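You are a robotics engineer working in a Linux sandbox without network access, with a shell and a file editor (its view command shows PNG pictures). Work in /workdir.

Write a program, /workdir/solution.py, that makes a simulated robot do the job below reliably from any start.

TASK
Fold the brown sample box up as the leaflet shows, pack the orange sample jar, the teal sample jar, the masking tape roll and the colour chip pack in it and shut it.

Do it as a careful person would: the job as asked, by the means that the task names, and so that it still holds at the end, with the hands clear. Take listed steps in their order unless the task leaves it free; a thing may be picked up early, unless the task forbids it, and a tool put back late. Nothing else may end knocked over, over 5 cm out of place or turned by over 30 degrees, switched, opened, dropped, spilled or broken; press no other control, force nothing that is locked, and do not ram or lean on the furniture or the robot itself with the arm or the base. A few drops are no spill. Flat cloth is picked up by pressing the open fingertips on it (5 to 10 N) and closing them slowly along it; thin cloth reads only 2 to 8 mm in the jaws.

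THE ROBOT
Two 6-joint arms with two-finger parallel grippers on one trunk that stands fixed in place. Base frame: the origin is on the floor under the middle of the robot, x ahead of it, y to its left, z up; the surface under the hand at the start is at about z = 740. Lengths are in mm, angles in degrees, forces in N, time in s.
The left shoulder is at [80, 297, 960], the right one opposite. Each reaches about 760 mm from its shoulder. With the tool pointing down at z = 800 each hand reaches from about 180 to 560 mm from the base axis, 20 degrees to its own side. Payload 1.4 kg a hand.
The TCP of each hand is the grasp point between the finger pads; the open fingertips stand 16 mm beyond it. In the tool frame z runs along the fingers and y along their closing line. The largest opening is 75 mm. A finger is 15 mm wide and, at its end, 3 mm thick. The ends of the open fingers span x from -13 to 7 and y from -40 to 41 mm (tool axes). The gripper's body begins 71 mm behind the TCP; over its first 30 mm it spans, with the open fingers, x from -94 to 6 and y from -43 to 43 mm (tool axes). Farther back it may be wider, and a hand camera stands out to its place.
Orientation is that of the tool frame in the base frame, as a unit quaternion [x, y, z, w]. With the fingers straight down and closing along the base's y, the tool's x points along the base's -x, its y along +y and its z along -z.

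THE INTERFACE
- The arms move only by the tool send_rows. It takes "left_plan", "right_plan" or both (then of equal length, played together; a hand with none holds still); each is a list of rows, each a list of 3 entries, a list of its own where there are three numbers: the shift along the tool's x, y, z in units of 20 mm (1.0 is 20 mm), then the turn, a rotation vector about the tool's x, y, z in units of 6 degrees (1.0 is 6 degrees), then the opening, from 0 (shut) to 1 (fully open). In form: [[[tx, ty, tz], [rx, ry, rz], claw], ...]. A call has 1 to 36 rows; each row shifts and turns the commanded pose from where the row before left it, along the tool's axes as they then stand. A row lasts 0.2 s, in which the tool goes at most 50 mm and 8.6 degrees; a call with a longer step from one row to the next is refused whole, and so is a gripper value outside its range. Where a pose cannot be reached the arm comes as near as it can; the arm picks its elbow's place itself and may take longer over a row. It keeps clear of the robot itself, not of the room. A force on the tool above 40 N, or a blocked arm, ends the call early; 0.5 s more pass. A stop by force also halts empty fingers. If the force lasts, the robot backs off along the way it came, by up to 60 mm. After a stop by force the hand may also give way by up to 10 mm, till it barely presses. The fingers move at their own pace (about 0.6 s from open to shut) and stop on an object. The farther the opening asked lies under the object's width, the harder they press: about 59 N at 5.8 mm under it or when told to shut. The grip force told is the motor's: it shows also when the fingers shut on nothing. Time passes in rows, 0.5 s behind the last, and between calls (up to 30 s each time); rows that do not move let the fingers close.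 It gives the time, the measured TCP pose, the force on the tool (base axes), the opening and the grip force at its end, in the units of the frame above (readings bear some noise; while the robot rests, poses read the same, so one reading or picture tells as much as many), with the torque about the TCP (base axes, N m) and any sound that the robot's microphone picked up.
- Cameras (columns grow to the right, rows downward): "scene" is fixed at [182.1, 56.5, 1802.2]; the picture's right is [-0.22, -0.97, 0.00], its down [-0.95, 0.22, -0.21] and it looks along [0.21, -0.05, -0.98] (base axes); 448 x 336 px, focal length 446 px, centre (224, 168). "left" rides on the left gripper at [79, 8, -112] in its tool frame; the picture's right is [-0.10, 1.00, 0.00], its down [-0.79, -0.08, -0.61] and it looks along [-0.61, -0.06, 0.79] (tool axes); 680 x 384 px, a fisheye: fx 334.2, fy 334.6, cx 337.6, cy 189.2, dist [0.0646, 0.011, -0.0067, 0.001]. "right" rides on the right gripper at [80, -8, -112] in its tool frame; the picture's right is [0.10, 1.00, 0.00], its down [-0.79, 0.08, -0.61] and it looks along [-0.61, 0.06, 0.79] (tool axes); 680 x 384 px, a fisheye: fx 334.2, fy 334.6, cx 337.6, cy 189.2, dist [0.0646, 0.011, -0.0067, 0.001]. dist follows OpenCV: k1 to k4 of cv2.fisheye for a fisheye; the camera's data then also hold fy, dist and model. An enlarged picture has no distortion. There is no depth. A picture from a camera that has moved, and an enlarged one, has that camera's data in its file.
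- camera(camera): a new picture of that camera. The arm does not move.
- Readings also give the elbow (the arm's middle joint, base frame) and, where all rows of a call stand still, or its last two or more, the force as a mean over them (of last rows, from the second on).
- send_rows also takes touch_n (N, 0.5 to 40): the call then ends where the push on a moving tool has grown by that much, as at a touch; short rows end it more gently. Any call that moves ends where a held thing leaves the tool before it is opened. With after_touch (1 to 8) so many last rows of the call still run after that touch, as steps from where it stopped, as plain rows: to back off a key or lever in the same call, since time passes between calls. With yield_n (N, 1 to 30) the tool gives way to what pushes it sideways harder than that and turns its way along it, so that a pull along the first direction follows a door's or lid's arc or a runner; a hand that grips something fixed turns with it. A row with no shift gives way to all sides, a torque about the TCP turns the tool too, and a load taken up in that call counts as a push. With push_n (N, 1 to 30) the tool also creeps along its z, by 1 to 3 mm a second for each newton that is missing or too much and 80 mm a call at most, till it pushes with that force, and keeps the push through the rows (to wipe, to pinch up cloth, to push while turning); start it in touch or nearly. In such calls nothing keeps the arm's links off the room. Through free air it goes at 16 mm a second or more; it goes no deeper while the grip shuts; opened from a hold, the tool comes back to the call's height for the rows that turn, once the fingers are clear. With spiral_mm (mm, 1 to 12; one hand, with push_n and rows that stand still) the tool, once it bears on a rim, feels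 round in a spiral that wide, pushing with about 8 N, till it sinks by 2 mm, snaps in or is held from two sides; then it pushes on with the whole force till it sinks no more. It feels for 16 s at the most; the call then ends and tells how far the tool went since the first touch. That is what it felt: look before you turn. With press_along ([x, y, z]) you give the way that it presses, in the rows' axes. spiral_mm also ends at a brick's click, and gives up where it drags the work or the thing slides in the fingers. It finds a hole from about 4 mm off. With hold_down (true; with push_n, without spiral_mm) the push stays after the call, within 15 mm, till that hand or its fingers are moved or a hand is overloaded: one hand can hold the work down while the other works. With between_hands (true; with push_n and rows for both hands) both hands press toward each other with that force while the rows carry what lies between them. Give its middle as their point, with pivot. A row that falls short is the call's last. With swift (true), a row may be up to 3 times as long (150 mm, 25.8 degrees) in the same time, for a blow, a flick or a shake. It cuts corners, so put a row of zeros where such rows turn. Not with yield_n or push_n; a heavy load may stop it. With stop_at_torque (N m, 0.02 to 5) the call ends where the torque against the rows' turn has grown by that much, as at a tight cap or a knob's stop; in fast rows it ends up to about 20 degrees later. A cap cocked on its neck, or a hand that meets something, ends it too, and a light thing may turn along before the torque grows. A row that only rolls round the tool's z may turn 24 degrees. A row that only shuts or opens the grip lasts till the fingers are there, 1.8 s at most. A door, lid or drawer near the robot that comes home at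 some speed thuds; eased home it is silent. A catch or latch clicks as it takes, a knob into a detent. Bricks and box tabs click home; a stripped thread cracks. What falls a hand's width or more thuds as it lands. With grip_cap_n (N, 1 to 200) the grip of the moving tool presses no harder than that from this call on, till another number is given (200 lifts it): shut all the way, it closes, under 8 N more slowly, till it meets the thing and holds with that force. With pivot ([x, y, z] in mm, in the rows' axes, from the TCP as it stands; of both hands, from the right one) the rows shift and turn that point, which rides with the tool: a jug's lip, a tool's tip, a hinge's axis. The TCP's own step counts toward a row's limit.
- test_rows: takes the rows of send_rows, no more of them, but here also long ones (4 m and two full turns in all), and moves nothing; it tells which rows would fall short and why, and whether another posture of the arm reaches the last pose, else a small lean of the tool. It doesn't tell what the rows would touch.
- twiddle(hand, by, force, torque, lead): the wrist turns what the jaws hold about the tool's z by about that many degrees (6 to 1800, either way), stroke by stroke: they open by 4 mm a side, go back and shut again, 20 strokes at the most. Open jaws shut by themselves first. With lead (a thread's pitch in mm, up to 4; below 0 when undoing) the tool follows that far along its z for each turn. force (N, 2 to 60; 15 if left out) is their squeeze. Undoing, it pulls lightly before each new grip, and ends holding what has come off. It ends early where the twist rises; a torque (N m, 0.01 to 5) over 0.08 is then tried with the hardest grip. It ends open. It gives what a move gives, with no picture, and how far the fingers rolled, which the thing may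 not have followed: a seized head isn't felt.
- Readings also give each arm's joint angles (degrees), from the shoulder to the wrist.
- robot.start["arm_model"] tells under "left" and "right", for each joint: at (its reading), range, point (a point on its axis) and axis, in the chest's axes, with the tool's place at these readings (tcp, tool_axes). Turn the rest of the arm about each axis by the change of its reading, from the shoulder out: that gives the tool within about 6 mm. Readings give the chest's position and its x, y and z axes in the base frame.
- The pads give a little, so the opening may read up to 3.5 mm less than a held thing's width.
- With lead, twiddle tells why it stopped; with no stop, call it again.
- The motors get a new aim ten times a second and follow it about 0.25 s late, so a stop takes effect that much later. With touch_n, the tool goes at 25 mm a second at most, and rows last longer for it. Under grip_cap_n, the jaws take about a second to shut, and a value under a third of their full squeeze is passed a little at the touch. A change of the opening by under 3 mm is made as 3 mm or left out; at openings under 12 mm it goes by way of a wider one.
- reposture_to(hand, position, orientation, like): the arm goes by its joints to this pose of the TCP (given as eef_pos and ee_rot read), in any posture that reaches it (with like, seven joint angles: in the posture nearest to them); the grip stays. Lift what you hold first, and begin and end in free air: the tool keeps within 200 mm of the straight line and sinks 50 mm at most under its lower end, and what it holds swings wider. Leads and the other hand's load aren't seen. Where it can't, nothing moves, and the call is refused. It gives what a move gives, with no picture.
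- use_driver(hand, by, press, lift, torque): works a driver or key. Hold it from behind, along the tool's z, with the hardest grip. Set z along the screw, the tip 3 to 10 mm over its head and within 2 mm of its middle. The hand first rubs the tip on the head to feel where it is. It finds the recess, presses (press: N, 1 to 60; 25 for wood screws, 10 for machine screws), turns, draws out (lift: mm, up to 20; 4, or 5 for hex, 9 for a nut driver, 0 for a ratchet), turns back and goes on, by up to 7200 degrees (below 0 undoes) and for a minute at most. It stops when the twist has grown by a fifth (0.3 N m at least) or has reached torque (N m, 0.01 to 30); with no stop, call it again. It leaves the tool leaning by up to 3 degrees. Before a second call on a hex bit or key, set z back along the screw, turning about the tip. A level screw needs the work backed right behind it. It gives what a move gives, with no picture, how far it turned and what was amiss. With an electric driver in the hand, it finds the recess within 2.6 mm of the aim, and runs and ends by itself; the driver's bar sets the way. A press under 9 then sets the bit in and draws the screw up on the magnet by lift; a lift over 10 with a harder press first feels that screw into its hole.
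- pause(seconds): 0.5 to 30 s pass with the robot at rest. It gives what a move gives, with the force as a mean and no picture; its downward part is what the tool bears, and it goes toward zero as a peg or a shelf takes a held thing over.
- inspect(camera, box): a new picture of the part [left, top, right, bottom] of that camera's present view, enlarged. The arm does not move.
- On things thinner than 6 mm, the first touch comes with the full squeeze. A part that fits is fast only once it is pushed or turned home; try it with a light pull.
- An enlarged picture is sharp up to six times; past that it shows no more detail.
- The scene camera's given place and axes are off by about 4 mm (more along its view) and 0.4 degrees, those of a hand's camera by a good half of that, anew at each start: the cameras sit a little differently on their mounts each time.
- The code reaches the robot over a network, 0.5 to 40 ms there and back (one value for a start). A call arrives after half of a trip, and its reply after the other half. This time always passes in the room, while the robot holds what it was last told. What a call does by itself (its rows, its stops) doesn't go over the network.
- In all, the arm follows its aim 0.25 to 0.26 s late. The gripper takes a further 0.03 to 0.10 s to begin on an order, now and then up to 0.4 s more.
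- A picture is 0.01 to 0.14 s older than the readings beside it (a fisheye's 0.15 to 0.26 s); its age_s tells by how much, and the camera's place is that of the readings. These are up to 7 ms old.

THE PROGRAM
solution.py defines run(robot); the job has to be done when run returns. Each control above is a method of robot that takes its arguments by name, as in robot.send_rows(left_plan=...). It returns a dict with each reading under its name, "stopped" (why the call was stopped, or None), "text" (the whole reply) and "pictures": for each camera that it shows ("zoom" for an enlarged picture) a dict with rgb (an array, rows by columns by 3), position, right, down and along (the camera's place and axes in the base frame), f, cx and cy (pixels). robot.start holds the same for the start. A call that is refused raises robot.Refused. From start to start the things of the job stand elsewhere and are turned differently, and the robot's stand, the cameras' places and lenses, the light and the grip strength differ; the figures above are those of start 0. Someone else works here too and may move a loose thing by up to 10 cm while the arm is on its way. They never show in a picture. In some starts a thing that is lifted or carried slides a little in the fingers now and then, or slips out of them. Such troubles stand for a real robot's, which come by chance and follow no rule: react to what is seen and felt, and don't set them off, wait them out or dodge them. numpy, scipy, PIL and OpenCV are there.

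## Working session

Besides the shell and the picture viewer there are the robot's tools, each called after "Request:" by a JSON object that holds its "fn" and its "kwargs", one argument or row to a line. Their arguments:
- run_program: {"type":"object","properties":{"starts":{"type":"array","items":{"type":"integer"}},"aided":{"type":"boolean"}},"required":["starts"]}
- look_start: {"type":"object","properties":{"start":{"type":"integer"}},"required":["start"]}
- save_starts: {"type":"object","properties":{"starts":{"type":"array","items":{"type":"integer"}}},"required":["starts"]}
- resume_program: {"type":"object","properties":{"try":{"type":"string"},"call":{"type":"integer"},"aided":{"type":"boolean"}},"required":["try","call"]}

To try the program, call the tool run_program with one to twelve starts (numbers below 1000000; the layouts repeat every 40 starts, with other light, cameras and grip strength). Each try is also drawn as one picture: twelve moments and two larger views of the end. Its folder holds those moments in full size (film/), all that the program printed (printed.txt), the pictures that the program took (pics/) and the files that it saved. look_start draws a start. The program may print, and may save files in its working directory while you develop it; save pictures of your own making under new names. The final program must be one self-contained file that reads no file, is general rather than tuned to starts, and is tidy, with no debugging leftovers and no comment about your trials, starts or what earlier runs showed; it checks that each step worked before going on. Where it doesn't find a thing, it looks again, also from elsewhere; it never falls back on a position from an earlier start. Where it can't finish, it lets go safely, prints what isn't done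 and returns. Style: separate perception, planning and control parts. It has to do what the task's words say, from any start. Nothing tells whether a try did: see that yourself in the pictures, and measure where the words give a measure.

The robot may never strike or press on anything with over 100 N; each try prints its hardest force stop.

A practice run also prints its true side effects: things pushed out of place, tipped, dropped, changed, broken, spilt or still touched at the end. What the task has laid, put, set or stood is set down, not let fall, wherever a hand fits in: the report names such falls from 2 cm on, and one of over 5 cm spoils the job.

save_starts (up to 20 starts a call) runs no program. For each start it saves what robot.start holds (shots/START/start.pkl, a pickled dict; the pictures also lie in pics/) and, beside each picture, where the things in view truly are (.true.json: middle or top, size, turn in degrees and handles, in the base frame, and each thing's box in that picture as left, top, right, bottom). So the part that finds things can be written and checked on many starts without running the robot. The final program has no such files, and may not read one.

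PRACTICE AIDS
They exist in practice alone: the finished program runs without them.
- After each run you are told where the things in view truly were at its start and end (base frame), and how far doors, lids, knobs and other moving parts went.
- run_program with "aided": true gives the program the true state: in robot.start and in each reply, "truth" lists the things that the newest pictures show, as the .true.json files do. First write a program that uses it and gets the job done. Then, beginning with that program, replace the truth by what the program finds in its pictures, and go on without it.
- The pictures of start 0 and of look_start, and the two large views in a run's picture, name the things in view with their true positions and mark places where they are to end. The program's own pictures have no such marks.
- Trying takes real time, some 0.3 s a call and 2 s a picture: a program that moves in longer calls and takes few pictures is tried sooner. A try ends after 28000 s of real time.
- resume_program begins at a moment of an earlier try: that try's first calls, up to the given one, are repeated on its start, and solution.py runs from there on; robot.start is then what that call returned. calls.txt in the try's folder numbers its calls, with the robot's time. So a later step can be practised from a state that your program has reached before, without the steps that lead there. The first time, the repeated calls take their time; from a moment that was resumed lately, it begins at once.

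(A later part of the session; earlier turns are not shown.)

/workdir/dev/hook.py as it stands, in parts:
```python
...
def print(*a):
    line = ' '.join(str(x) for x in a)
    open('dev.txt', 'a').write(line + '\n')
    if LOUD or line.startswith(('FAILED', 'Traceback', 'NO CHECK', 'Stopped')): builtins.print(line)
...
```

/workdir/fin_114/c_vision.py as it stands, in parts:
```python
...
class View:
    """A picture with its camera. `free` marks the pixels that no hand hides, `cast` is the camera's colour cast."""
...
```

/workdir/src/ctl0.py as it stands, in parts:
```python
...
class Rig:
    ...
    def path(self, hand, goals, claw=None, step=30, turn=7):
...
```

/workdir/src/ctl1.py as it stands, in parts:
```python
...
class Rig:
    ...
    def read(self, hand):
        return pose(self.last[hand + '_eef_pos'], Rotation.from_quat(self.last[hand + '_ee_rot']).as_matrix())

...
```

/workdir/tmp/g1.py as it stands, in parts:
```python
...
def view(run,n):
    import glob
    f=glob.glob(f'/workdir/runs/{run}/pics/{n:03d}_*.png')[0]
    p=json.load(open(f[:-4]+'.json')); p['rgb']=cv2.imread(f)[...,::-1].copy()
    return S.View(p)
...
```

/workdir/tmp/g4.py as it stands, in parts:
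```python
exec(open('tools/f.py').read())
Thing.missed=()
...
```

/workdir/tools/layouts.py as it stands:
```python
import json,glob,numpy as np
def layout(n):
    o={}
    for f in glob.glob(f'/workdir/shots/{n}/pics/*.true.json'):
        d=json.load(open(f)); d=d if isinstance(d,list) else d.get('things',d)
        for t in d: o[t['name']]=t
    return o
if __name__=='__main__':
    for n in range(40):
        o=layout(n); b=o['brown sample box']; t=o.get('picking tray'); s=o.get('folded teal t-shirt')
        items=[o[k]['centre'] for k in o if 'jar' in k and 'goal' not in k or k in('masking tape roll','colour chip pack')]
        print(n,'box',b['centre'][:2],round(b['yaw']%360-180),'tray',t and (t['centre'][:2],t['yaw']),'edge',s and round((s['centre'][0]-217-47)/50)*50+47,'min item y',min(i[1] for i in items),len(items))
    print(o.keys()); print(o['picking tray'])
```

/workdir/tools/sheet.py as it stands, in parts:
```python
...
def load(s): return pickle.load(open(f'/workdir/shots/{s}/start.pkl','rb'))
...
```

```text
truly, at the start (base frame, mm): brown sample box middle [399.0, -224.0, 741.0], turned -174.0 degrees; orange sample jar middle [375.0, 114.0, 759.0], turned -76.0 degrees; brown sample box inside top [399.0, -226.0, 743.0], turned -174.0 degrees; teal sample jar middle [394.0, 40.0, 759.0], turned -76.0 degrees; masking tape roll middle [463.0, 134.0, 753.0], turned -166.0 degrees; colour chip pack middle [482.0, 61.0, 753.0], turned -76.0 degrees; brown sample box right front ear middle [270.0, -124.0, 741.0], turned to -0.0 degrees (shut 90.0, open 0.0); folded teal t-shirt middle [414.0, 328.0, 792.0], turned -90.0 degrees; brown sample box front wall middle [388.0, -111.0, 741.0], turned to -0.0 degrees (shut 90.0, open 0.0); brown sample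 box right side middle [282.0, -236.0, 741.0], turned to -0.0 degrees (shut 90.0, open 0.0); brown sample box wall top middle [385.0, -82.0, 741.0], turned to 0.0 degrees (shut 90.0, open 0.0); brown sample box inner wall middle [382.0, -52.0, 741.0], turned to 0.0 degrees (shut 90.0, open 0.0); folded teal t-shirt middle [427.0, 327.0, 771.0], turned -89.0 degrees; folded teal t-shirt middle [418.0, 330.0, 750.0], turned -91.0 degrees; brown sample box right back ear middle [293.0, -348.0, 741.0], turned to 0.0 degrees (shut 90.0, open 0.0); brown sample box left front ear middle [505.0, -100.0, 741.0], turned to -0.0 degrees (shut 90.0, open 0.0)
truly, at the end (base frame, mm): brown sample box middle [441.0, -183.0, 741.0], turned 169.0 degrees; orange sample jar middle [430.0, -227.0, 758.0], turned -165.0 degrees; brown sample box inside top [441.0, -184.0, 743.0], turned 169.0 degrees; teal sample jar middle [378.0, -219.0, 758.0], turned 158.0 degrees; masking tape roll middle [484.0, -175.0, 752.0], turned 142.0 degrees; colour chip pack middle [414.0, -155.0, 752.0], turned 42.0 degrees; folded teal t-shirt middle [414.0, 328.0, 792.0], turned -90.0 degrees; folded teal t-shirt middle [427.0, 327.0, 771.0], turned -89.0 degrees; folded teal t-shirt middle [418.0, 330.0, 750.0], turned -91.0 degrees; sanding block middle [357.0, -725.0, 758.0], turned -90.0 degrees; mini roller sleeve middle [267.0, -771.0, 770.0], turned 180.0 degrees; brown sample box right back ear middle [365.0, -253.0, 768.0], turned to 89.5 degrees (shut 90.0, open 0.0); stencil brush middle [267.0, -829.0, 781.0], turned 180.0 degrees; brown sample box back wall middle [425.0, -269.0, 768.0], turned to 87.7 degrees (shut 90.0, open 0.0); brown sample box right lid wing middle [355.0, -171.0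, 770.0], turned to 89.1 degrees (shut 90.0, open 0.0); brown sample box lid middle [440.0, -190.0, 791.0], turned to 94.6 degrees (shut 90.0, open 0.0)
truly, parts that move: brown sample box right front ear turns from 90 (shut) to 0 (open) degrees: -0 at the start, -33.3 to 144.2 on the way, 89.6 at the end; brown sample box front wall turns from 90 (shut) to 0 (open) degrees: -0 at the start, -0.2 to 90.6 on the way, 89.5 at the end; brown sample box right side turns from 90 (shut) to 0 (open) degrees: -0 at the start, -0 to 148.2 on the way, 89.7 at the end; brown sample box wall top turns from 90 (shut) to 0 (open) degrees: 0 at the start, -0.3 to 92.6 on the way, 89.6 at the end; brown sample box inner wall turns from 90 (shut) to 0 (open) degrees: 0 at the start, 0 to 121.2 on the way, 89.7 at the end; brown sample box right back ear turns from 90 (shut) to 0 (open) degrees: 0 at the start, -33.2 to 145.6 on the way, 89.5 at the end; brown sample box left front ear turns from 90 (shut) to 0 (open) degrees: -0 at the start, -26.9 to 145.6 on the way, 89.6 at the end; brown sample box back wall turns from 90 (shut) to 0 (open) degrees: -0 at the start, -2.1 to 90.5 on the way, 87.7 at the end

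start 557: the program ran to its end; ended at 1978 s after 947 calls; force stops 0; side effects: none; picture: runs/114_start557/film.png
truly, at the start (base frame, mm): brown sample box middle [344.0, -171.0, 741.0], turned -146.0 degrees; orange sample jar middle [354.0, 176.0, 759.0], turned -86.0 degrees; brown sample box inside top [345.0, -173.0, 743.0], turned -146.0 degrees; teal sample jar middle [359.0, 101.0, 759.0], turned -86.0 degrees; masking tape roll middle [444.0, 181.0, 753.0], turned -176.0 degrees; colour chip pack middle [449.0, 105.0, 753.0], turned -86.0 degrees; brown sample box front wall middle [281.0, -77.0, 741.0], turned to -0.0 degrees (shut 90.0, open 0.0); brown sample box wall top middle [264.0, -52.0, 741.0], turned to 0.0 degrees (shut 90.0, open 0.0); picking tray middle [404.0, 142.0, 747.0], turned -86.0 degrees; brown sample box right side middle [246.0, -237.0, 741.0], turned to -0.0 degrees (shut 90.0, open 0.0); brown sample box inner wall middle [248.0, -28.0, 741.0], turned to 0.0 degrees (shut 90.0, open 0.0); brown sample box right front ear middle [183.0, -143.0, 741.0], turned to -0.0 degrees (shut 90.0, open 0.0); brown sample box left side middle [442.0, -105.0, 742.0], turned to 0.0 degrees (shut 90.0, open 0.0); brown sample box left front ear middle [379.0, -12.0, 742.0], turned to -0.0 degrees (shut 90.0, open 0.0); brown sample box back wall middle [407.0, -265.0, 741.0], turned to 0.0 degrees (shut 90.0, open 0.0); folded teal t-shirt middle [364.0, 378.0, 792.0], turned -90.0 degrees
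truly, at the end (base frame, mm): brown sample box middle [401.0, -140.0, 741.0], turned 178.0 degrees; orange sample jar middle [404.0, -187.0, 758.0], turned -125.0 degrees; brown sample box inside top [401.0, -142.0, 743.0], turned 178.0 degrees; teal sample jar middle [349.0, -184.0, 758.0], turned -168.0 degrees; masking tape roll middle [435.0, -119.0, 752.0], turned -178.0 degrees; colour chip pack middle [366.0, -123.0, 752.0], turned 30.0 degrees; folded teal t-shirt middle [364.0, 378.0, 792.0], turned -90.0 degrees; folded teal t-shirt middle [377.0, 377.0, 771.0], turned -89.0 degrees; folded teal t-shirt middle [368.0, 380.0, 750.0], turned -91.0 degrees; sanding block middle [307.0, -675.0, 758.0], turned -90.0 degrees; mini roller sleeve middle [217.0, -721.0, 770.0], turned 180.0 degrees; stencil brush middle [217.0, -779.0, 781.0], turned 180.0 degrees; brown sample box right back ear middle [337.0, -222.0, 768.0], turned to 90.0 degrees (shut 90.0, open 0.0); brown sample box back wall middle [399.0, -228.0, 768.0], turned to 88.0 degrees (shut 90.0, open 0.0); pink tape roll middle [217.0, -846.0, 749.0], turned 180.0 degrees; brown sample box left back ear middle [461.0, -225.0, 768.0], turned to 89.9 degrees (shut 90.0, open 0.0)
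truly, parts that move: brown sample box front wall turns from 90 (shut) to 0 (open) degrees: -0 at the start, -0.2 to 91.1 on the way, 89.5 at the end; brown sample box wall top turns from 90 (shut) to 0 (open) degrees: 0 at the start, -0.4 to 89.2 on the way, 86.5 at the end; brown sample box right side turns from 90 (shut) to 0 (open) degrees: -0 at the start, -0 to 147.5 on the way, 89.6 at the end; brown sample box inner wall turns from 90 (shut) to 0 (open) degrees: 0 at the start, 0 to 122.4 on the way, 92.7 at the end; brown sample box right front ear turns from 90 (shut) to 0 (open) degrees: -0 at the start, -30.8 to 146.9 on the way, 89.6 at the end; brown sample box left side turns from 90 (shut) to 0 (open) degrees: 0 at the start, 0 to 143.1 on the way, 89.6 at the end; brown sample box left front ear turns from 90 (shut) to 0 (open) degrees: -0 at the start, -19.4 to 146.2 on the way, 89.6 at the end; brown sample box back wall turns from 90 (shut) to 0 (open) degrees: 0 at the start, -1.3 to 90.5 on the way, 88 at the end

start 558: the program ran to its end; ended at 1882 s after 868 calls; force stops 2, the hardest at 41 N; side effects: none; picture: runs/114_start558/film.png
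truly, at the start (base frame, mm): brown sample box middle [419.0, -127.0, 741.0], turned 171.0 degrees; orange sample jar middle [371.0, 246.0, 759.0], turned -79.0 degrees; brown sample box inside top [418.0, -129.0, 743.0], turned 171.0 degrees; teal sample jar middle [385.0, 172.0, 759.0], turned -79.0 degrees; masking tape roll middle [459.0, 262.0, 753.0], turned -169.0 degrees; colour chip pack middle [474.0, 187.0, 753.0], turned -79.0 degrees; brown sample box right front ear middle [319.0, 2.0, 741.0], turned to -0.0 degrees (shut 90.0, open 0.0); brown sample box right side middle [302.0, -109.0, 741.0], turned to 0.0 degrees (shut 90.0, open 0.0); picking tray middle [425.0, 218.0, 747.0], turned -79.0 degrees; brown sample box front wall middle [436.0, -15.0, 741.0], turned to -0.0 degrees (shut 90.0, open 0.0); brown sample box wall top middle [440.0, 15.0, 741.0], turned to -0.0 degrees (shut 90.0, open 0.0); brown sample box right back ear middle [285.0, -221.0, 741.0], turned to 0.0 degrees (shut 90.0, open 0.0); brown sample box inner wall middle [444.0, 44.0, 741.0], turned to -0.0 degrees (shut 90.0, open 0.0); folded teal t-shirt middle [464.0, 478.0, 792.0], turned -90.0 degrees; brown sample box back wall middle [402.0, -239.0, 741.0], turned to -0.0 degrees (shut 90.0, open 0.0); folded teal t-shirt middle [477.0, 477.0, 771.0], turned -89.0 degrees
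truly, at the end (base frame, mm): brown sample box middle [403.0, -67.0, 741.0], turned 167.0 degrees; orange sample jar middle [404.0, -112.0, 758.0], turned -150.0 degrees; brown sample box inside top [403.0, -69.0, 743.0], turned 167.0 degrees; teal sample jar middle [348.0, -99.0, 758.0], turned -51.0 degrees; masking tape roll middle [451.0, -53.0, 752.0], turned 45.0 degrees; colour chip pack middle [372.0, -36.0, 752.0], turned -162.0 degrees; folded teal t-shirt middle [464.0, 478.0, 792.0], turned -90.0 degrees; mini roller sleeve middle [317.0, -621.0, 770.0], turned 180.0 degrees; folded teal t-shirt middle [477.0, 477.0, 771.0], turned -89.0 degrees; stencil brush middle [317.0, -679.0, 781.0], turned 180.0 degrees; folded teal t-shirt middle [468.0, 480.0, 750.0], turned -91.0 degrees; sanding block middle [407.0, -575.0, 758.0], turned -90.0 degrees; pink tape roll middle [317.0, -746.0, 749.0], turned 180.0 degrees; picking tray middle [427.0, 217.0, 747.0], turned -79.0 degrees; green tape roll middle [317.0, -829.0, 749.0], turned 180.0 degrees
truly, parts that move: brown sample box right front ear turns from 90 (shut) to 0 (open) degrees: -0 at the start, -29.3 to 145.7 on the way, 89.6 at the end; brown sample box right side turns from 90 (shut) to 0 (open) degrees: 0 at the start, 0 to 148.6 on the way, 89.7 at the end; brown sample box front wall turns from 90 (shut) to 0 (open) degrees: -0 at the start, -0.2 to 90.6 on the way, 89.5 at the end; brown sample box wall top turns from 90 (shut) to 0 (open) degrees: -0 at the start, -0.2 to 92.9 on the way, 89.4 at the end; brown sample box right back ear turns from 90 (shut) to 0 (open) degrees: 0 at the start, -29.7 to 146.4 on the way, 89.5 at the end; brown sample box inner wall turns from 90 (shut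) to 0 (open) degrees: -0 at the start, -0 to 123.5 on the way, 89.8 at the end; brown sample box back wall turns from 90 (shut) to 0 (open) degrees: -0 at the start, -1.1 to 90.5 on the way, 87.7 at the end; brown sample box right lid wing turns from 90 (shut) to 0 (open) degrees: 0 at the start, 0 to 147.7 on the way, 88.1 at the end
```

```bash
cd /workdir; cat > tmp/pt.py <<'E'
import glob,re,os,sys
d='runs/'+sys.argv[1]
calls=[l.split() for l in open(d+'/calls.txt') if l[0].isdigit()]
cams=[(int(c[0]),float(c[1])) for c in calls if c[3]=='camera']
pics=sorted((int(os.path.basename(f).split('_')[0]),os.path.basename(f).split('_')[1][0]) for f in glob.glob(d+'/pics/*.png'))
pics=[p for p in pics if p[0]>0]
print('  '.join(f'{p[0]}{p[1]}@{c[1]:.0f}' for p,c in zip(pics,cams) if float(sys.argv[2])<c[1]<float(sys.argv[3])))
E
python3 tmp/pt.py 114_start531 1600 2600; echo; python3 tmp/pt.py 114_start497 600 1700
```

```text
793r@1609  796r@1627  800r@1645  803r@1662  817r@1684  825r@1693  828r@1703  832l@1717  837r@1735  840r@1750  853r@1768  856r@1784  869r@1798  873l@1816  877l@1826  887l@1842  896l@1852  900r@1873  913r@1888  916r@1898  919r@1905  934r@1927  944r@1938  947r@1942  949r@1944  953r@1954  956r@1980  972r@1997  977l@2030  980l@2045  992l@2065  995l@2080  1008l@2100  1012r@2133  1027r@2158  1033r@2167  1039l@2182  1042l@2186  1045l@2191  1048l@2208  1063l@2227  1066l@2231  1069l@2236  1073r@2248  1076r@2249  1080r@2259  1083r@2285  1096r@2300  1099r@2316  1115l@2345  1120r@2368  1124l@2380  1128r@2403  1143l@2429  1147r@2454  1157r@2468  1166r@2478  1170l@2492  1175r@2504  1177r@2505

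320r@631  323r@636  327r@649  343r@671  346r@678  362r@714  366r@718  369r@725  385r@761  388r@766  391r@769  394r@779  406r@795  410r@803  423r@836  428l@850  432r@864  440l@876  457r@915  460r@924  471r@942  476l@956  480r@970  489l@985  514r@1021  534r@1053  537r@1059  548r@1071  552l@1086  555l@1090  564r@1102  568r@1107  583r@1153  586r@1161  590r@1167  593r@1173  608r@1203  611r@1207  615l@1220  618l@1225  626r@1234  629r@1241  645r@1290  649r@1301  652r@1307  655r@1311  658r@1321  669r@1334  673l@1349  676l@1353  683r@1362  687r@1368  703r@1418  706r@1425  709r@1432  712r@1436  717l@1452  720l@1456  728r@1466  737r@1483  746r@1500  761r@1529  764r@1534  767r@1538  771r@1546  775l@1560  778l@1563  788r@1575  791r@1582  808r@1632  811r@1639  814r@1647  817r@1651  821l@1666  824l@1670  834r@1684  838r@1692
```

View /workdir/runs/114_start531/film.png

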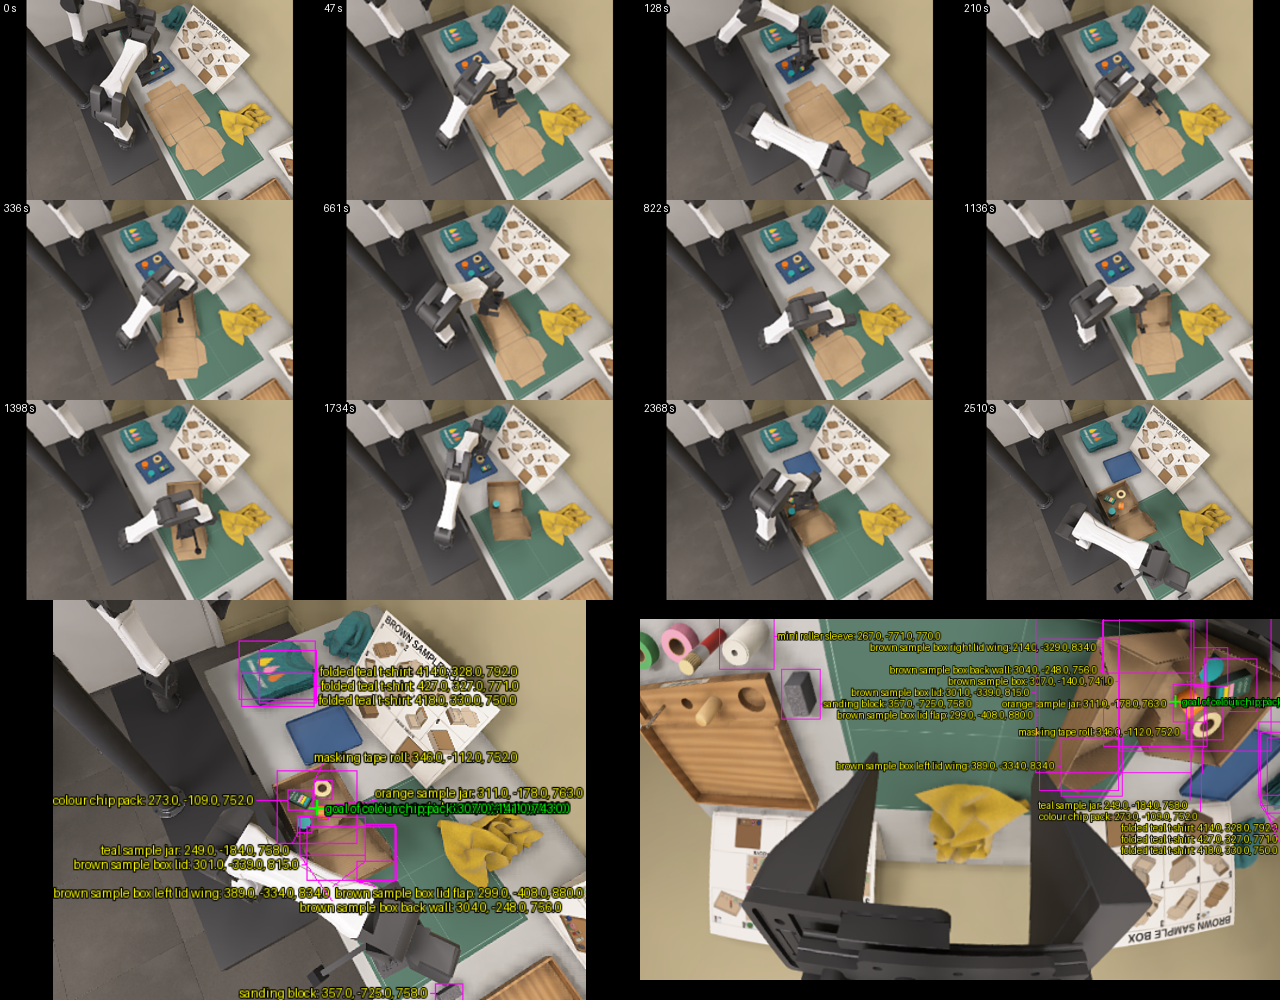

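View /workdir/runs/114_start497/film.png

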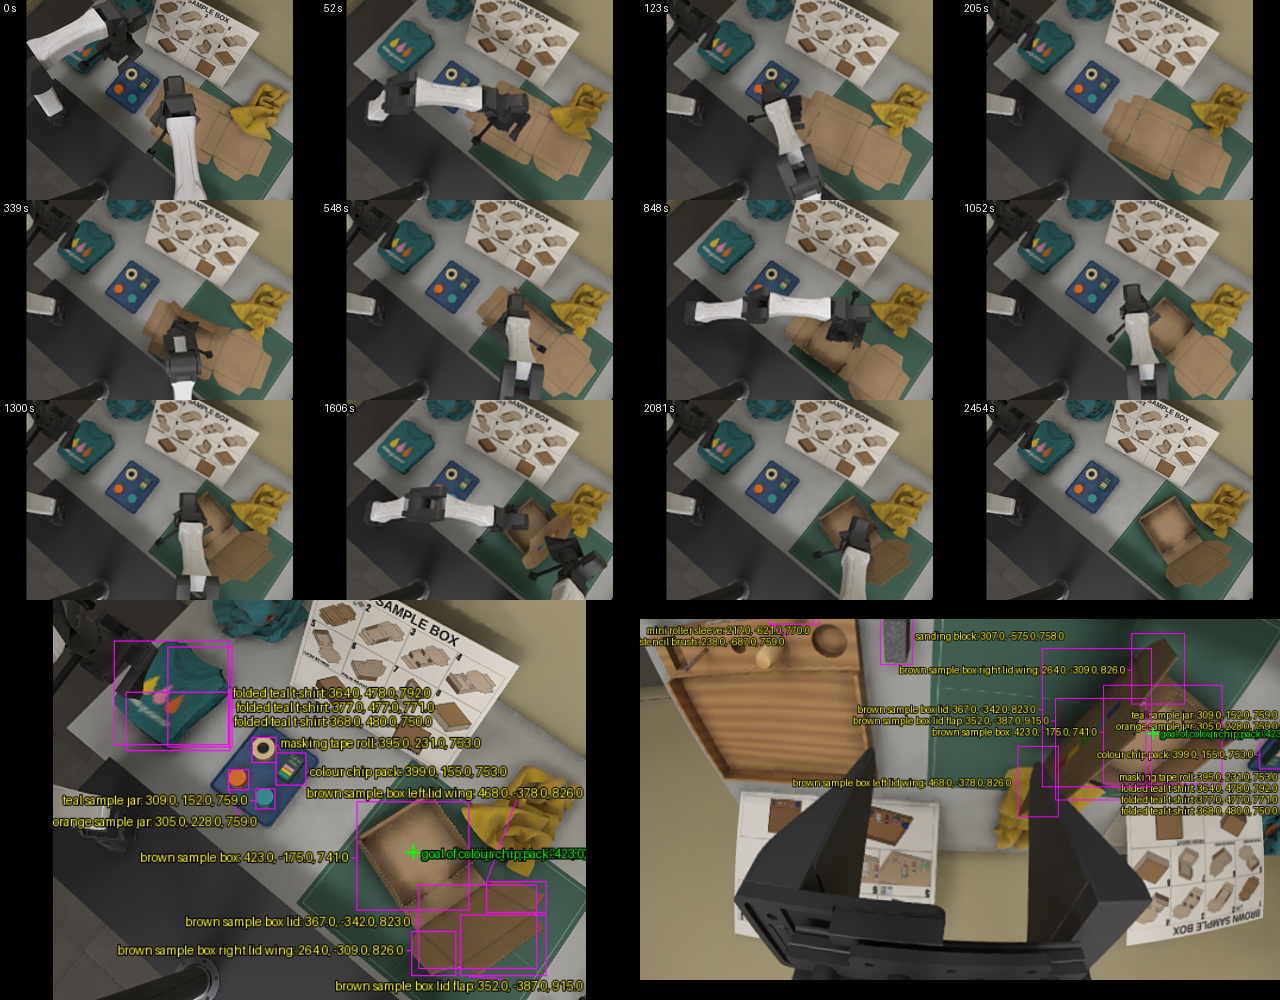

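```bash
cd /workdir; python3 tmp/sheet.py 114_start531 934 944 949 977 992 1008 1039 1063 1076 1115 1143 1177; cp tmp/s.png tmp/s1.png; python3 tmp/sheet.py 114_start497 385 388 391 514 548 564 583 586 590 608 611 655; sed -n '/^def plan_hold/,/^def plan_rock/p' fin/e_planning.py
```

```text
def plan_hold(box):
    """The left hand clamps the front wall and keeps the box on the table.

    Its later moves tip the box toward that wall, which lifts the flat lid, and set it down again.
    """
    for along, pitch in ((-52, 33), (-58, 27), (-40, 38)):
        cut = Section(box, 'front', along, -1, pitch)
        T = cut.hand(cut.spot(3.4, 25), 0, 0)
        press = Move(Step(T, 0, -16 * Z), lead=0)
        tipped = lambda angle: Step(about(cut.c, cut.k, -angle) @ T, 0, -8 * Z, cut.c)
        yield Plan('left', box, [Move(Step(T @ pose(-45 * Z), 40)), Move(T, settle=1.5, jaws=0), press],
                   branch('front') + list(EARS[:2]), abs(pitch - 33) / 3,
                   later=[Move(tipped(0), tipped(17), turn=3), Move(tipped(0), turn=2), press])


def plan_push_lid(box):
    """The shut right hand waits beside the tuck flap.

    Its later moves reach under the lifted lid and push it up, ever nearer to its crease, till the back wall stands against the ears.
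    """
    def behind(total, force=0, radius=None, aside=0):
        P = box.changed(back=min(total, 90), lid=max(total - 90, 0)).poses()['lid']
        tip = apply(P, [aside, -139.3 - (radius or np.interp(total, (16, 64, 88), (160, 145, 100))), -3.5])
        tilt = np.interp(total, (70, 90, 110), (55, 50, 40))
        return Step(tip_pose(tip, box.B[:3, :3] @ rot(X, tilt) @ rot(Y, -pitch) @ DOWN), 0, force * P[:3, 2], tip)

    for pitch in (20, 10, 30):
        yield Plan('right', box, [Move(behind(15, 0, 195, -110))], branch('back'), abs(pitch - 20) / 5, later=[
            Move(behind(15, 0, 175, -50), behind(16), stride=15),
            Move(*(behind(total, 2.5) for total in np.linspace(16, 104, 12)[1:]), stride=15, wait=10),
            Move(*map(behind, (88, 64, 45)), behind(36, 0, 228, -50), stride=15)])


def plan_backstop(box):
    """The left hand's lower fingertip stands on the table and its upper one keeps the box from sliding."""
    for pitch in (20, 10, 30):
        cut = Section(box, 'front', 0, -1, pitch)
        foot = cut.spot(-50, -CARD)
        T = cut.hand(foot, -45, -60)
        yield Plan('left', box, [
            Move(Step(pose(40 * Z - 25 * cut.n) @ T, 60)), Move(pose(3 * Z) @ T, stride=12, settle=1.5),
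            Move(Step(T, 60, -14 * Z, foot), lead=0)], branch('front'), abs(pitch - 20) / 5)


def corner(box, pitch, opening, push=1.0, back=0):
    """The open right hand astride the lid's crease: its upper tip on the lid, its lower one behind the back wall."""
    P, v = box.changed(back=90, lid=90 - opening).poses()['lid'], box.B[:3, 1]
    upper = apply(P, [0, -139.3 - 62, -CARD / 2])
    across = upper - box.at(0, -88.5, 40)
    R = (box.B[:3, :3] @ rot(X, min(bearing(across @ v, across[2]), 58))
         @ rot(Y, -pitch - np.interp(opening, (20, 70), (0, 10))) @ DOWN)
    return Step(tip_pose(upper - back * v, R, np.sign(R[:, 1] @ v) * (OPEN / 2 + 1)), OPEN, 6.1 * push * P[:3, 2], upper)


def plan_lower_lid(box):
    """Folds the lid down till the tuck flap hangs over the front wall.

    Its later moves steady the lid, dip the flap in ever harder, press the lid home and leave it, or else open it again.
    """
    behind = -86.6 - apply(inv(box.B) @ box.poses()['lid'], [[0, -139.3, 0], [0, -235, 0]])[:, 1].min()
    away = pose(30 * Z - 15 * box.B[:3, 1])
    for pitch in (10, 20, 0):
        at = functools.partial(corner, box, pitch)
        low = at(90, 0, behind + 8)
        yield Plan('right', box, [
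            Move(Step(low.T @ pose(-80 * Z), OPEN)), Move(low, stride=15),
            Move(*map(at, (90, 75, 60, 47, 36)), at(AJAR, 0.6), stride=10)],
            branch('back') + ['near', 'far', *EARS], abs(pitch - 10) / 5, later=[
                Move(at(AJAR, 0.6), settle=2),
                Move(at(18), at(10, 1.3), stride=5, wait=1), *(Move(at(10, push), wait=1) for push in (1.8, 2.3, 2.8, 3.3, 3.7, 4)),
                Move(at(5, 1.3), at(0, 1.5), stride=5, wait=10),
                Move(at(0, 0), away @ at(0).T, away @ away @ away @ at(0).T, stride=6),
                Move(*(at(opening, 0.5) for opening in (36, 47, 60, 75)), at(90, 0), at(90, 0, 60), stride=10)])


def plan_press_lid(box):
    """The shut right hand presses the lid home behind its tuck flap."""
    spot = apply(box.poses()['lid'], [0, -280, -CARD / 2])
    home = box.at(0, 54, 48)
    for yaw, lean in itertools.product((0, 90, -90), (0, 15)):
        R = leant('right', pose(spot, box.B[:3, :3] @ rot(Z, yaw) @ DOWN), lean)[:3, :3]
        T = tip_pose(home, R)
        yield Plan('right', box, [Move(Step(tip_pose(spot + 60 * Z, R), 0)), Move(tip_pose(spot + 8 * Z, R)),
                                  Move(Step(T, 0, -7 * Z, home), stride=8, wait=5), Move(T, pose(70 * Z) @ T, stride=12)],
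                   list(PANELS), lean / 5, SHUT)


def wedge(box, v, z, inward=0, down=0):
    """The shut left hand with its inner face upright before the tuck flap."""
    tip = box.at(0, v, z)
    return Step(Section(box, 'front', 0, -1, 20).hand(tip, -20, 0), 0, -inward * box.B[:3, 1] - down * Z, tip)


def plan_wedge(box):
    yield Plan('left', box, [Move(wedge(box, 125, 66)), Move(wedge(box, 76, 60, 4))], list(PANELS))


# ---------------------------------------------------------------- planning: packing

PITCHES = (0, 20, 26, 32, 38, -10)
GENTLE = 12


def grip_cost(hand, pitch):
    return max(pitch / 15, -pitch / 7) + 2 * (hand == 'right')


def grip_pose(thing, pitch):
    """The hand round a thing, closing across its width."""
    R = rot(Y, -pitch) @ DOWN
    return thing.T @ pose(13 * Z - R @ [-3, 0, TIP - 8], R)


def plan_pick(box, table, hand, thing, pitch, others):
    """Grips a thing, the fingertips well off the tray's rim; after a miss, from another side. The later move lifts it."""
    widest = min(thing.width + 32, OPEN)
    for wide, turn in itertools.product({widest, thing.width + 22}, range(0, 360, 20 if thing.round else 180)):
        T = grip_pose(thing.placed(thing.T @ pose(R=rot(Z, turn))), pitch)
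        from_rim = abs(table.from_tray(apply(T, [[0, wide / 2, TIP], [0, -wide / 2, TIP]])) + 8).min()
        misses = sum(ramp(gap(T, missed)[1], 45, 0) for missed in thing.missed)
        cost = grip_cost(hand, pitch) + max(14 - from_rim, 0) / 3 + (widest - wide) / 5 + 5 * misses
        yield Plan(hand, box, [
            Move(Step(pose(60 * Z) @ T, wide)), Move(pose((thing.height + 2) * Z) @ T, stride=15, settle=2),
            Move(T, stride=15, settle=1.5, jaws=0, grip=GENTLE)],
            ['base'], cost, things=[table, *others], later=[Move(pose(60 * Z) @ T, stride=15)])


def set_down(thing, T):
    release = thing.width + 12
    return [Move(pose(75 * Z) @ T), Move(pose(3 * Z) @ T, stride=15, settle=1.5),
            Move(Step(T, None, -1.5 * Z), lead=0, jaws=release, grip=GENTLE), Move(Step(T, release), pose(75 * Z) @ T, stride=15)]


def plan_place(box, hand, thing, pitch, others):
    for turn in range(0, 360, 20):
        T = grip_pose(thing.placed(box.B @ pose([*thing.spot, CARD / 2], rot(Z, turn))), pitch)
        yield Plan(hand, box, set_down(thing, T), ['base'], grip_cost(hand, pitch), things=others)


# ---------------------------------------------------------------- planning: what the arms will have to reach

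def forecast_walls(box):
    up = box.changed(near=89, far=89)
    if box.angles['far'] < 60:
        return [plan_crease(box, 'far'), plan_stand(box.changed(far=18), 'far', 148)]
    return [plan_overfold(up.changed(near=78), 'near', 148), plan_crease(up, 'inner'), *forecast_ears(up)]


def forecast_ears(box):
    tasks = [plan_ear(box, ear, 146) for ear in EARS if box.angles[ear] < 80]
    return [plan_raise_front(box), *tasks] if box.angles['front'] < 80 else tasks


def forecast_front(box):
    return [plan_pin(box), plan_roll_over(box.changed(front=50)), plan_lock(box.changed(**DOUBLED))]


def forecast_wings(box):
    up = box.changed(**{'near wing': 88, 'far wing': 88})
    tasks = [plan_crease(up, 'flap'), plan_stand(up.changed(flap=18), 'flap', 100)]
    if box.angles['far wing'] < 80:
        tasks.append(plan_stand(box.changed(**{'far wing': 18}), 'far wing', 149))
    if box.angles['near wing'] < 80:
        tasks += [plan_crease(box, 'near wing'), plan_overfold(up.changed(**{'near wing': 78}), 'near wing', 149)]
    return tasks


def forecast_lid(box):
    return [plan_hold(box), plan_push_lid(box)]


def forecast_closing(box):
    return [plan_backstop(box), plan_lower_lid(box), plan_wedge(box)]
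```

View /workdir/tmp/s1.png

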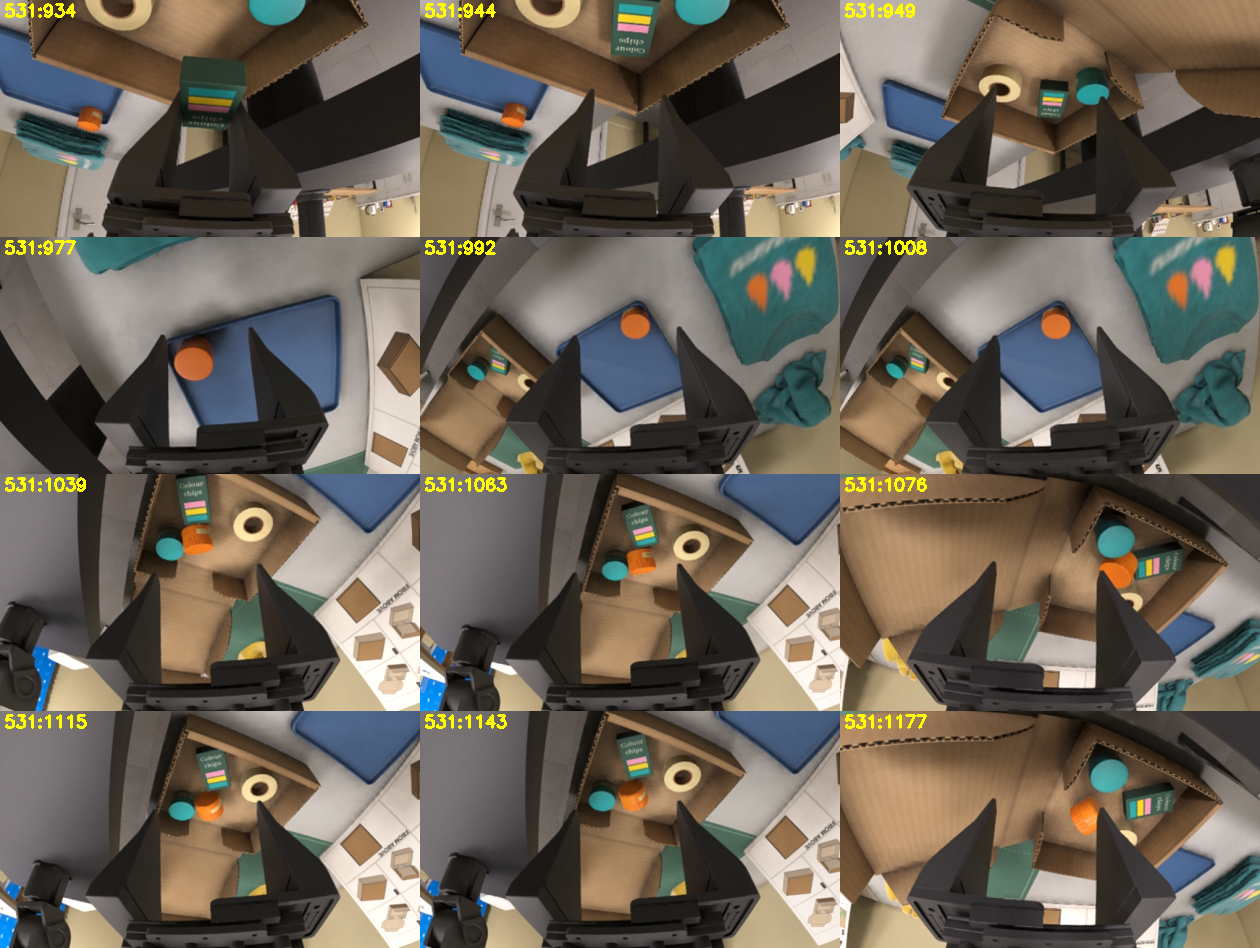

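View /workdir/tmp/s.png

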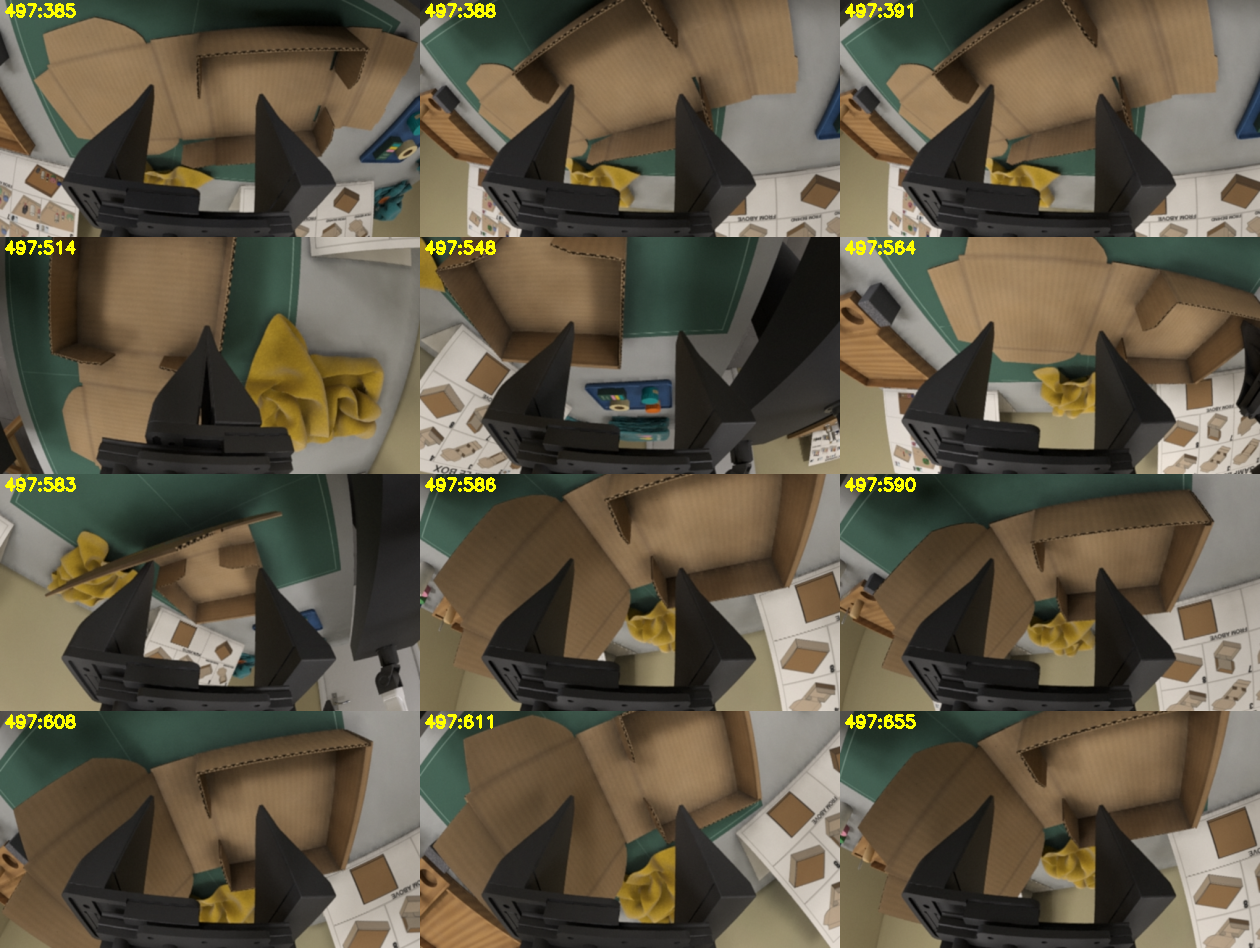

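```bash
cd /workdir; cat > tmp/g5.py <<'X'
exec(open('tools/f.py').read())
def view(run,n):
    f=glob.glob(f'runs/{run}/pics/{n:03d}_*.png')[0]; p=json.load(open(f[:-4]+'.json')); p['rgb']=cv2.imread(f)[...,::-1].copy(); return View(p)
ims=[]
for n,(x,y) in ((423,(330,110)),(514,(200,190)),(548,(230,60)),(586,(380,110)),(590,(350,150)),(611,(380,130))):
    im=view('114_start497',n).rgb[...,::-1]; x0=int(np.clip(x-140,0,400)); y0=int(np.clip(y-90,0,204))
    c=cv2.resize(im[y0:y0+180,x0:x0+280],None,fx=2.2,fy=2.2,interpolation=cv2.INTER_CUBIC); c=(255*(c/255.)**0.7).astype(np.uint8); cv2.putText(c,str(n),(4,18),0,0.6,(0,255,255),2); ims.append(c)
cv2.imwrite('tmp/s1.png',np.vstack([np.hstack(ims[i:i+2]) for i in (0,2,4)]))
X
python3 tmp/g5.py; python3 tmp/pt.py 114_start531 1380 1610; grep -h "fbe\|nbe" runs/111_start4[45]*/dev.txt | grep see | tail -40 | cut -c1-110 | awk 'NR%3==0'
```

```text
715r@1408  718r@1416  729r@1440  732r@1445  748r@1475  751r@1482  762r@1498  766l@1509  770r@1537  774r@1553  789l@1583  793r@1609
284  see 0.73   [ 415. -214.    0.] err [-14.  -5.  -2.] ffe 86/87 far 89/89 fbe -13/-13
309  see 0.78   [ 430. -214.   -0.] err [-13.  -7.  -1.] fbe -13/-13 far 91/88 ffe 85/86
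109  see 0.95   [ 435. -206.   -7.] err [-10.  -4.  -1.] far 88/88 ffe -13/-13 fbe -14/-13
164  see 0.98   [ 413. -229.   -4.] err [-10.  -5.  -0.] near 24/24 nfe -0/0 nbe -2/1?
234  see 0.98   [ 380. -230.   -0.] err [-10.  -5.  -1.] near 89/90 nfe -19/-18 nbe -19/-18
297  see+ 0.96   [ 373. -241.  -14.] err [-13.  -0.  -0.] nfe 73/74 near 90/90 nbe -18/-18
352  see 0.94   [ 396. -245.   -3.] err [-10.  -2.  -1.] ffe 83/86 far 89/88 fbe -14/-13
377  see+ 0.90   [ 383. -230.    8.] err [-13.  -0.  -0.] nbe 79/79 near 91/91 nfe 87/87
428  see 0.93   [ 398. -233.    9.] err [-9. -5. -1.] fbe 87/87 far 89/88 ffe 85/86
147  see 0.81   [ 412. -174.    5.] err [-4.  8.  0.] near 22/22 nfe 0/0 nbe 0/0
223  see 0.93   [ 369. -192.    5.] err [-3.  5.  0.] nfe -16/-17 near 87/89 nbe -17/-17
262  see 0.87   [ 370. -194.    6.] err [-3.  6.  0.] ffe 83/86 far 89/88 fbe -14/-13
286  see 0.94   [ 364. -188.   10.] err [-3.  8.  0.] fbe -13/-13 far 89/88 ffe 83/86
```

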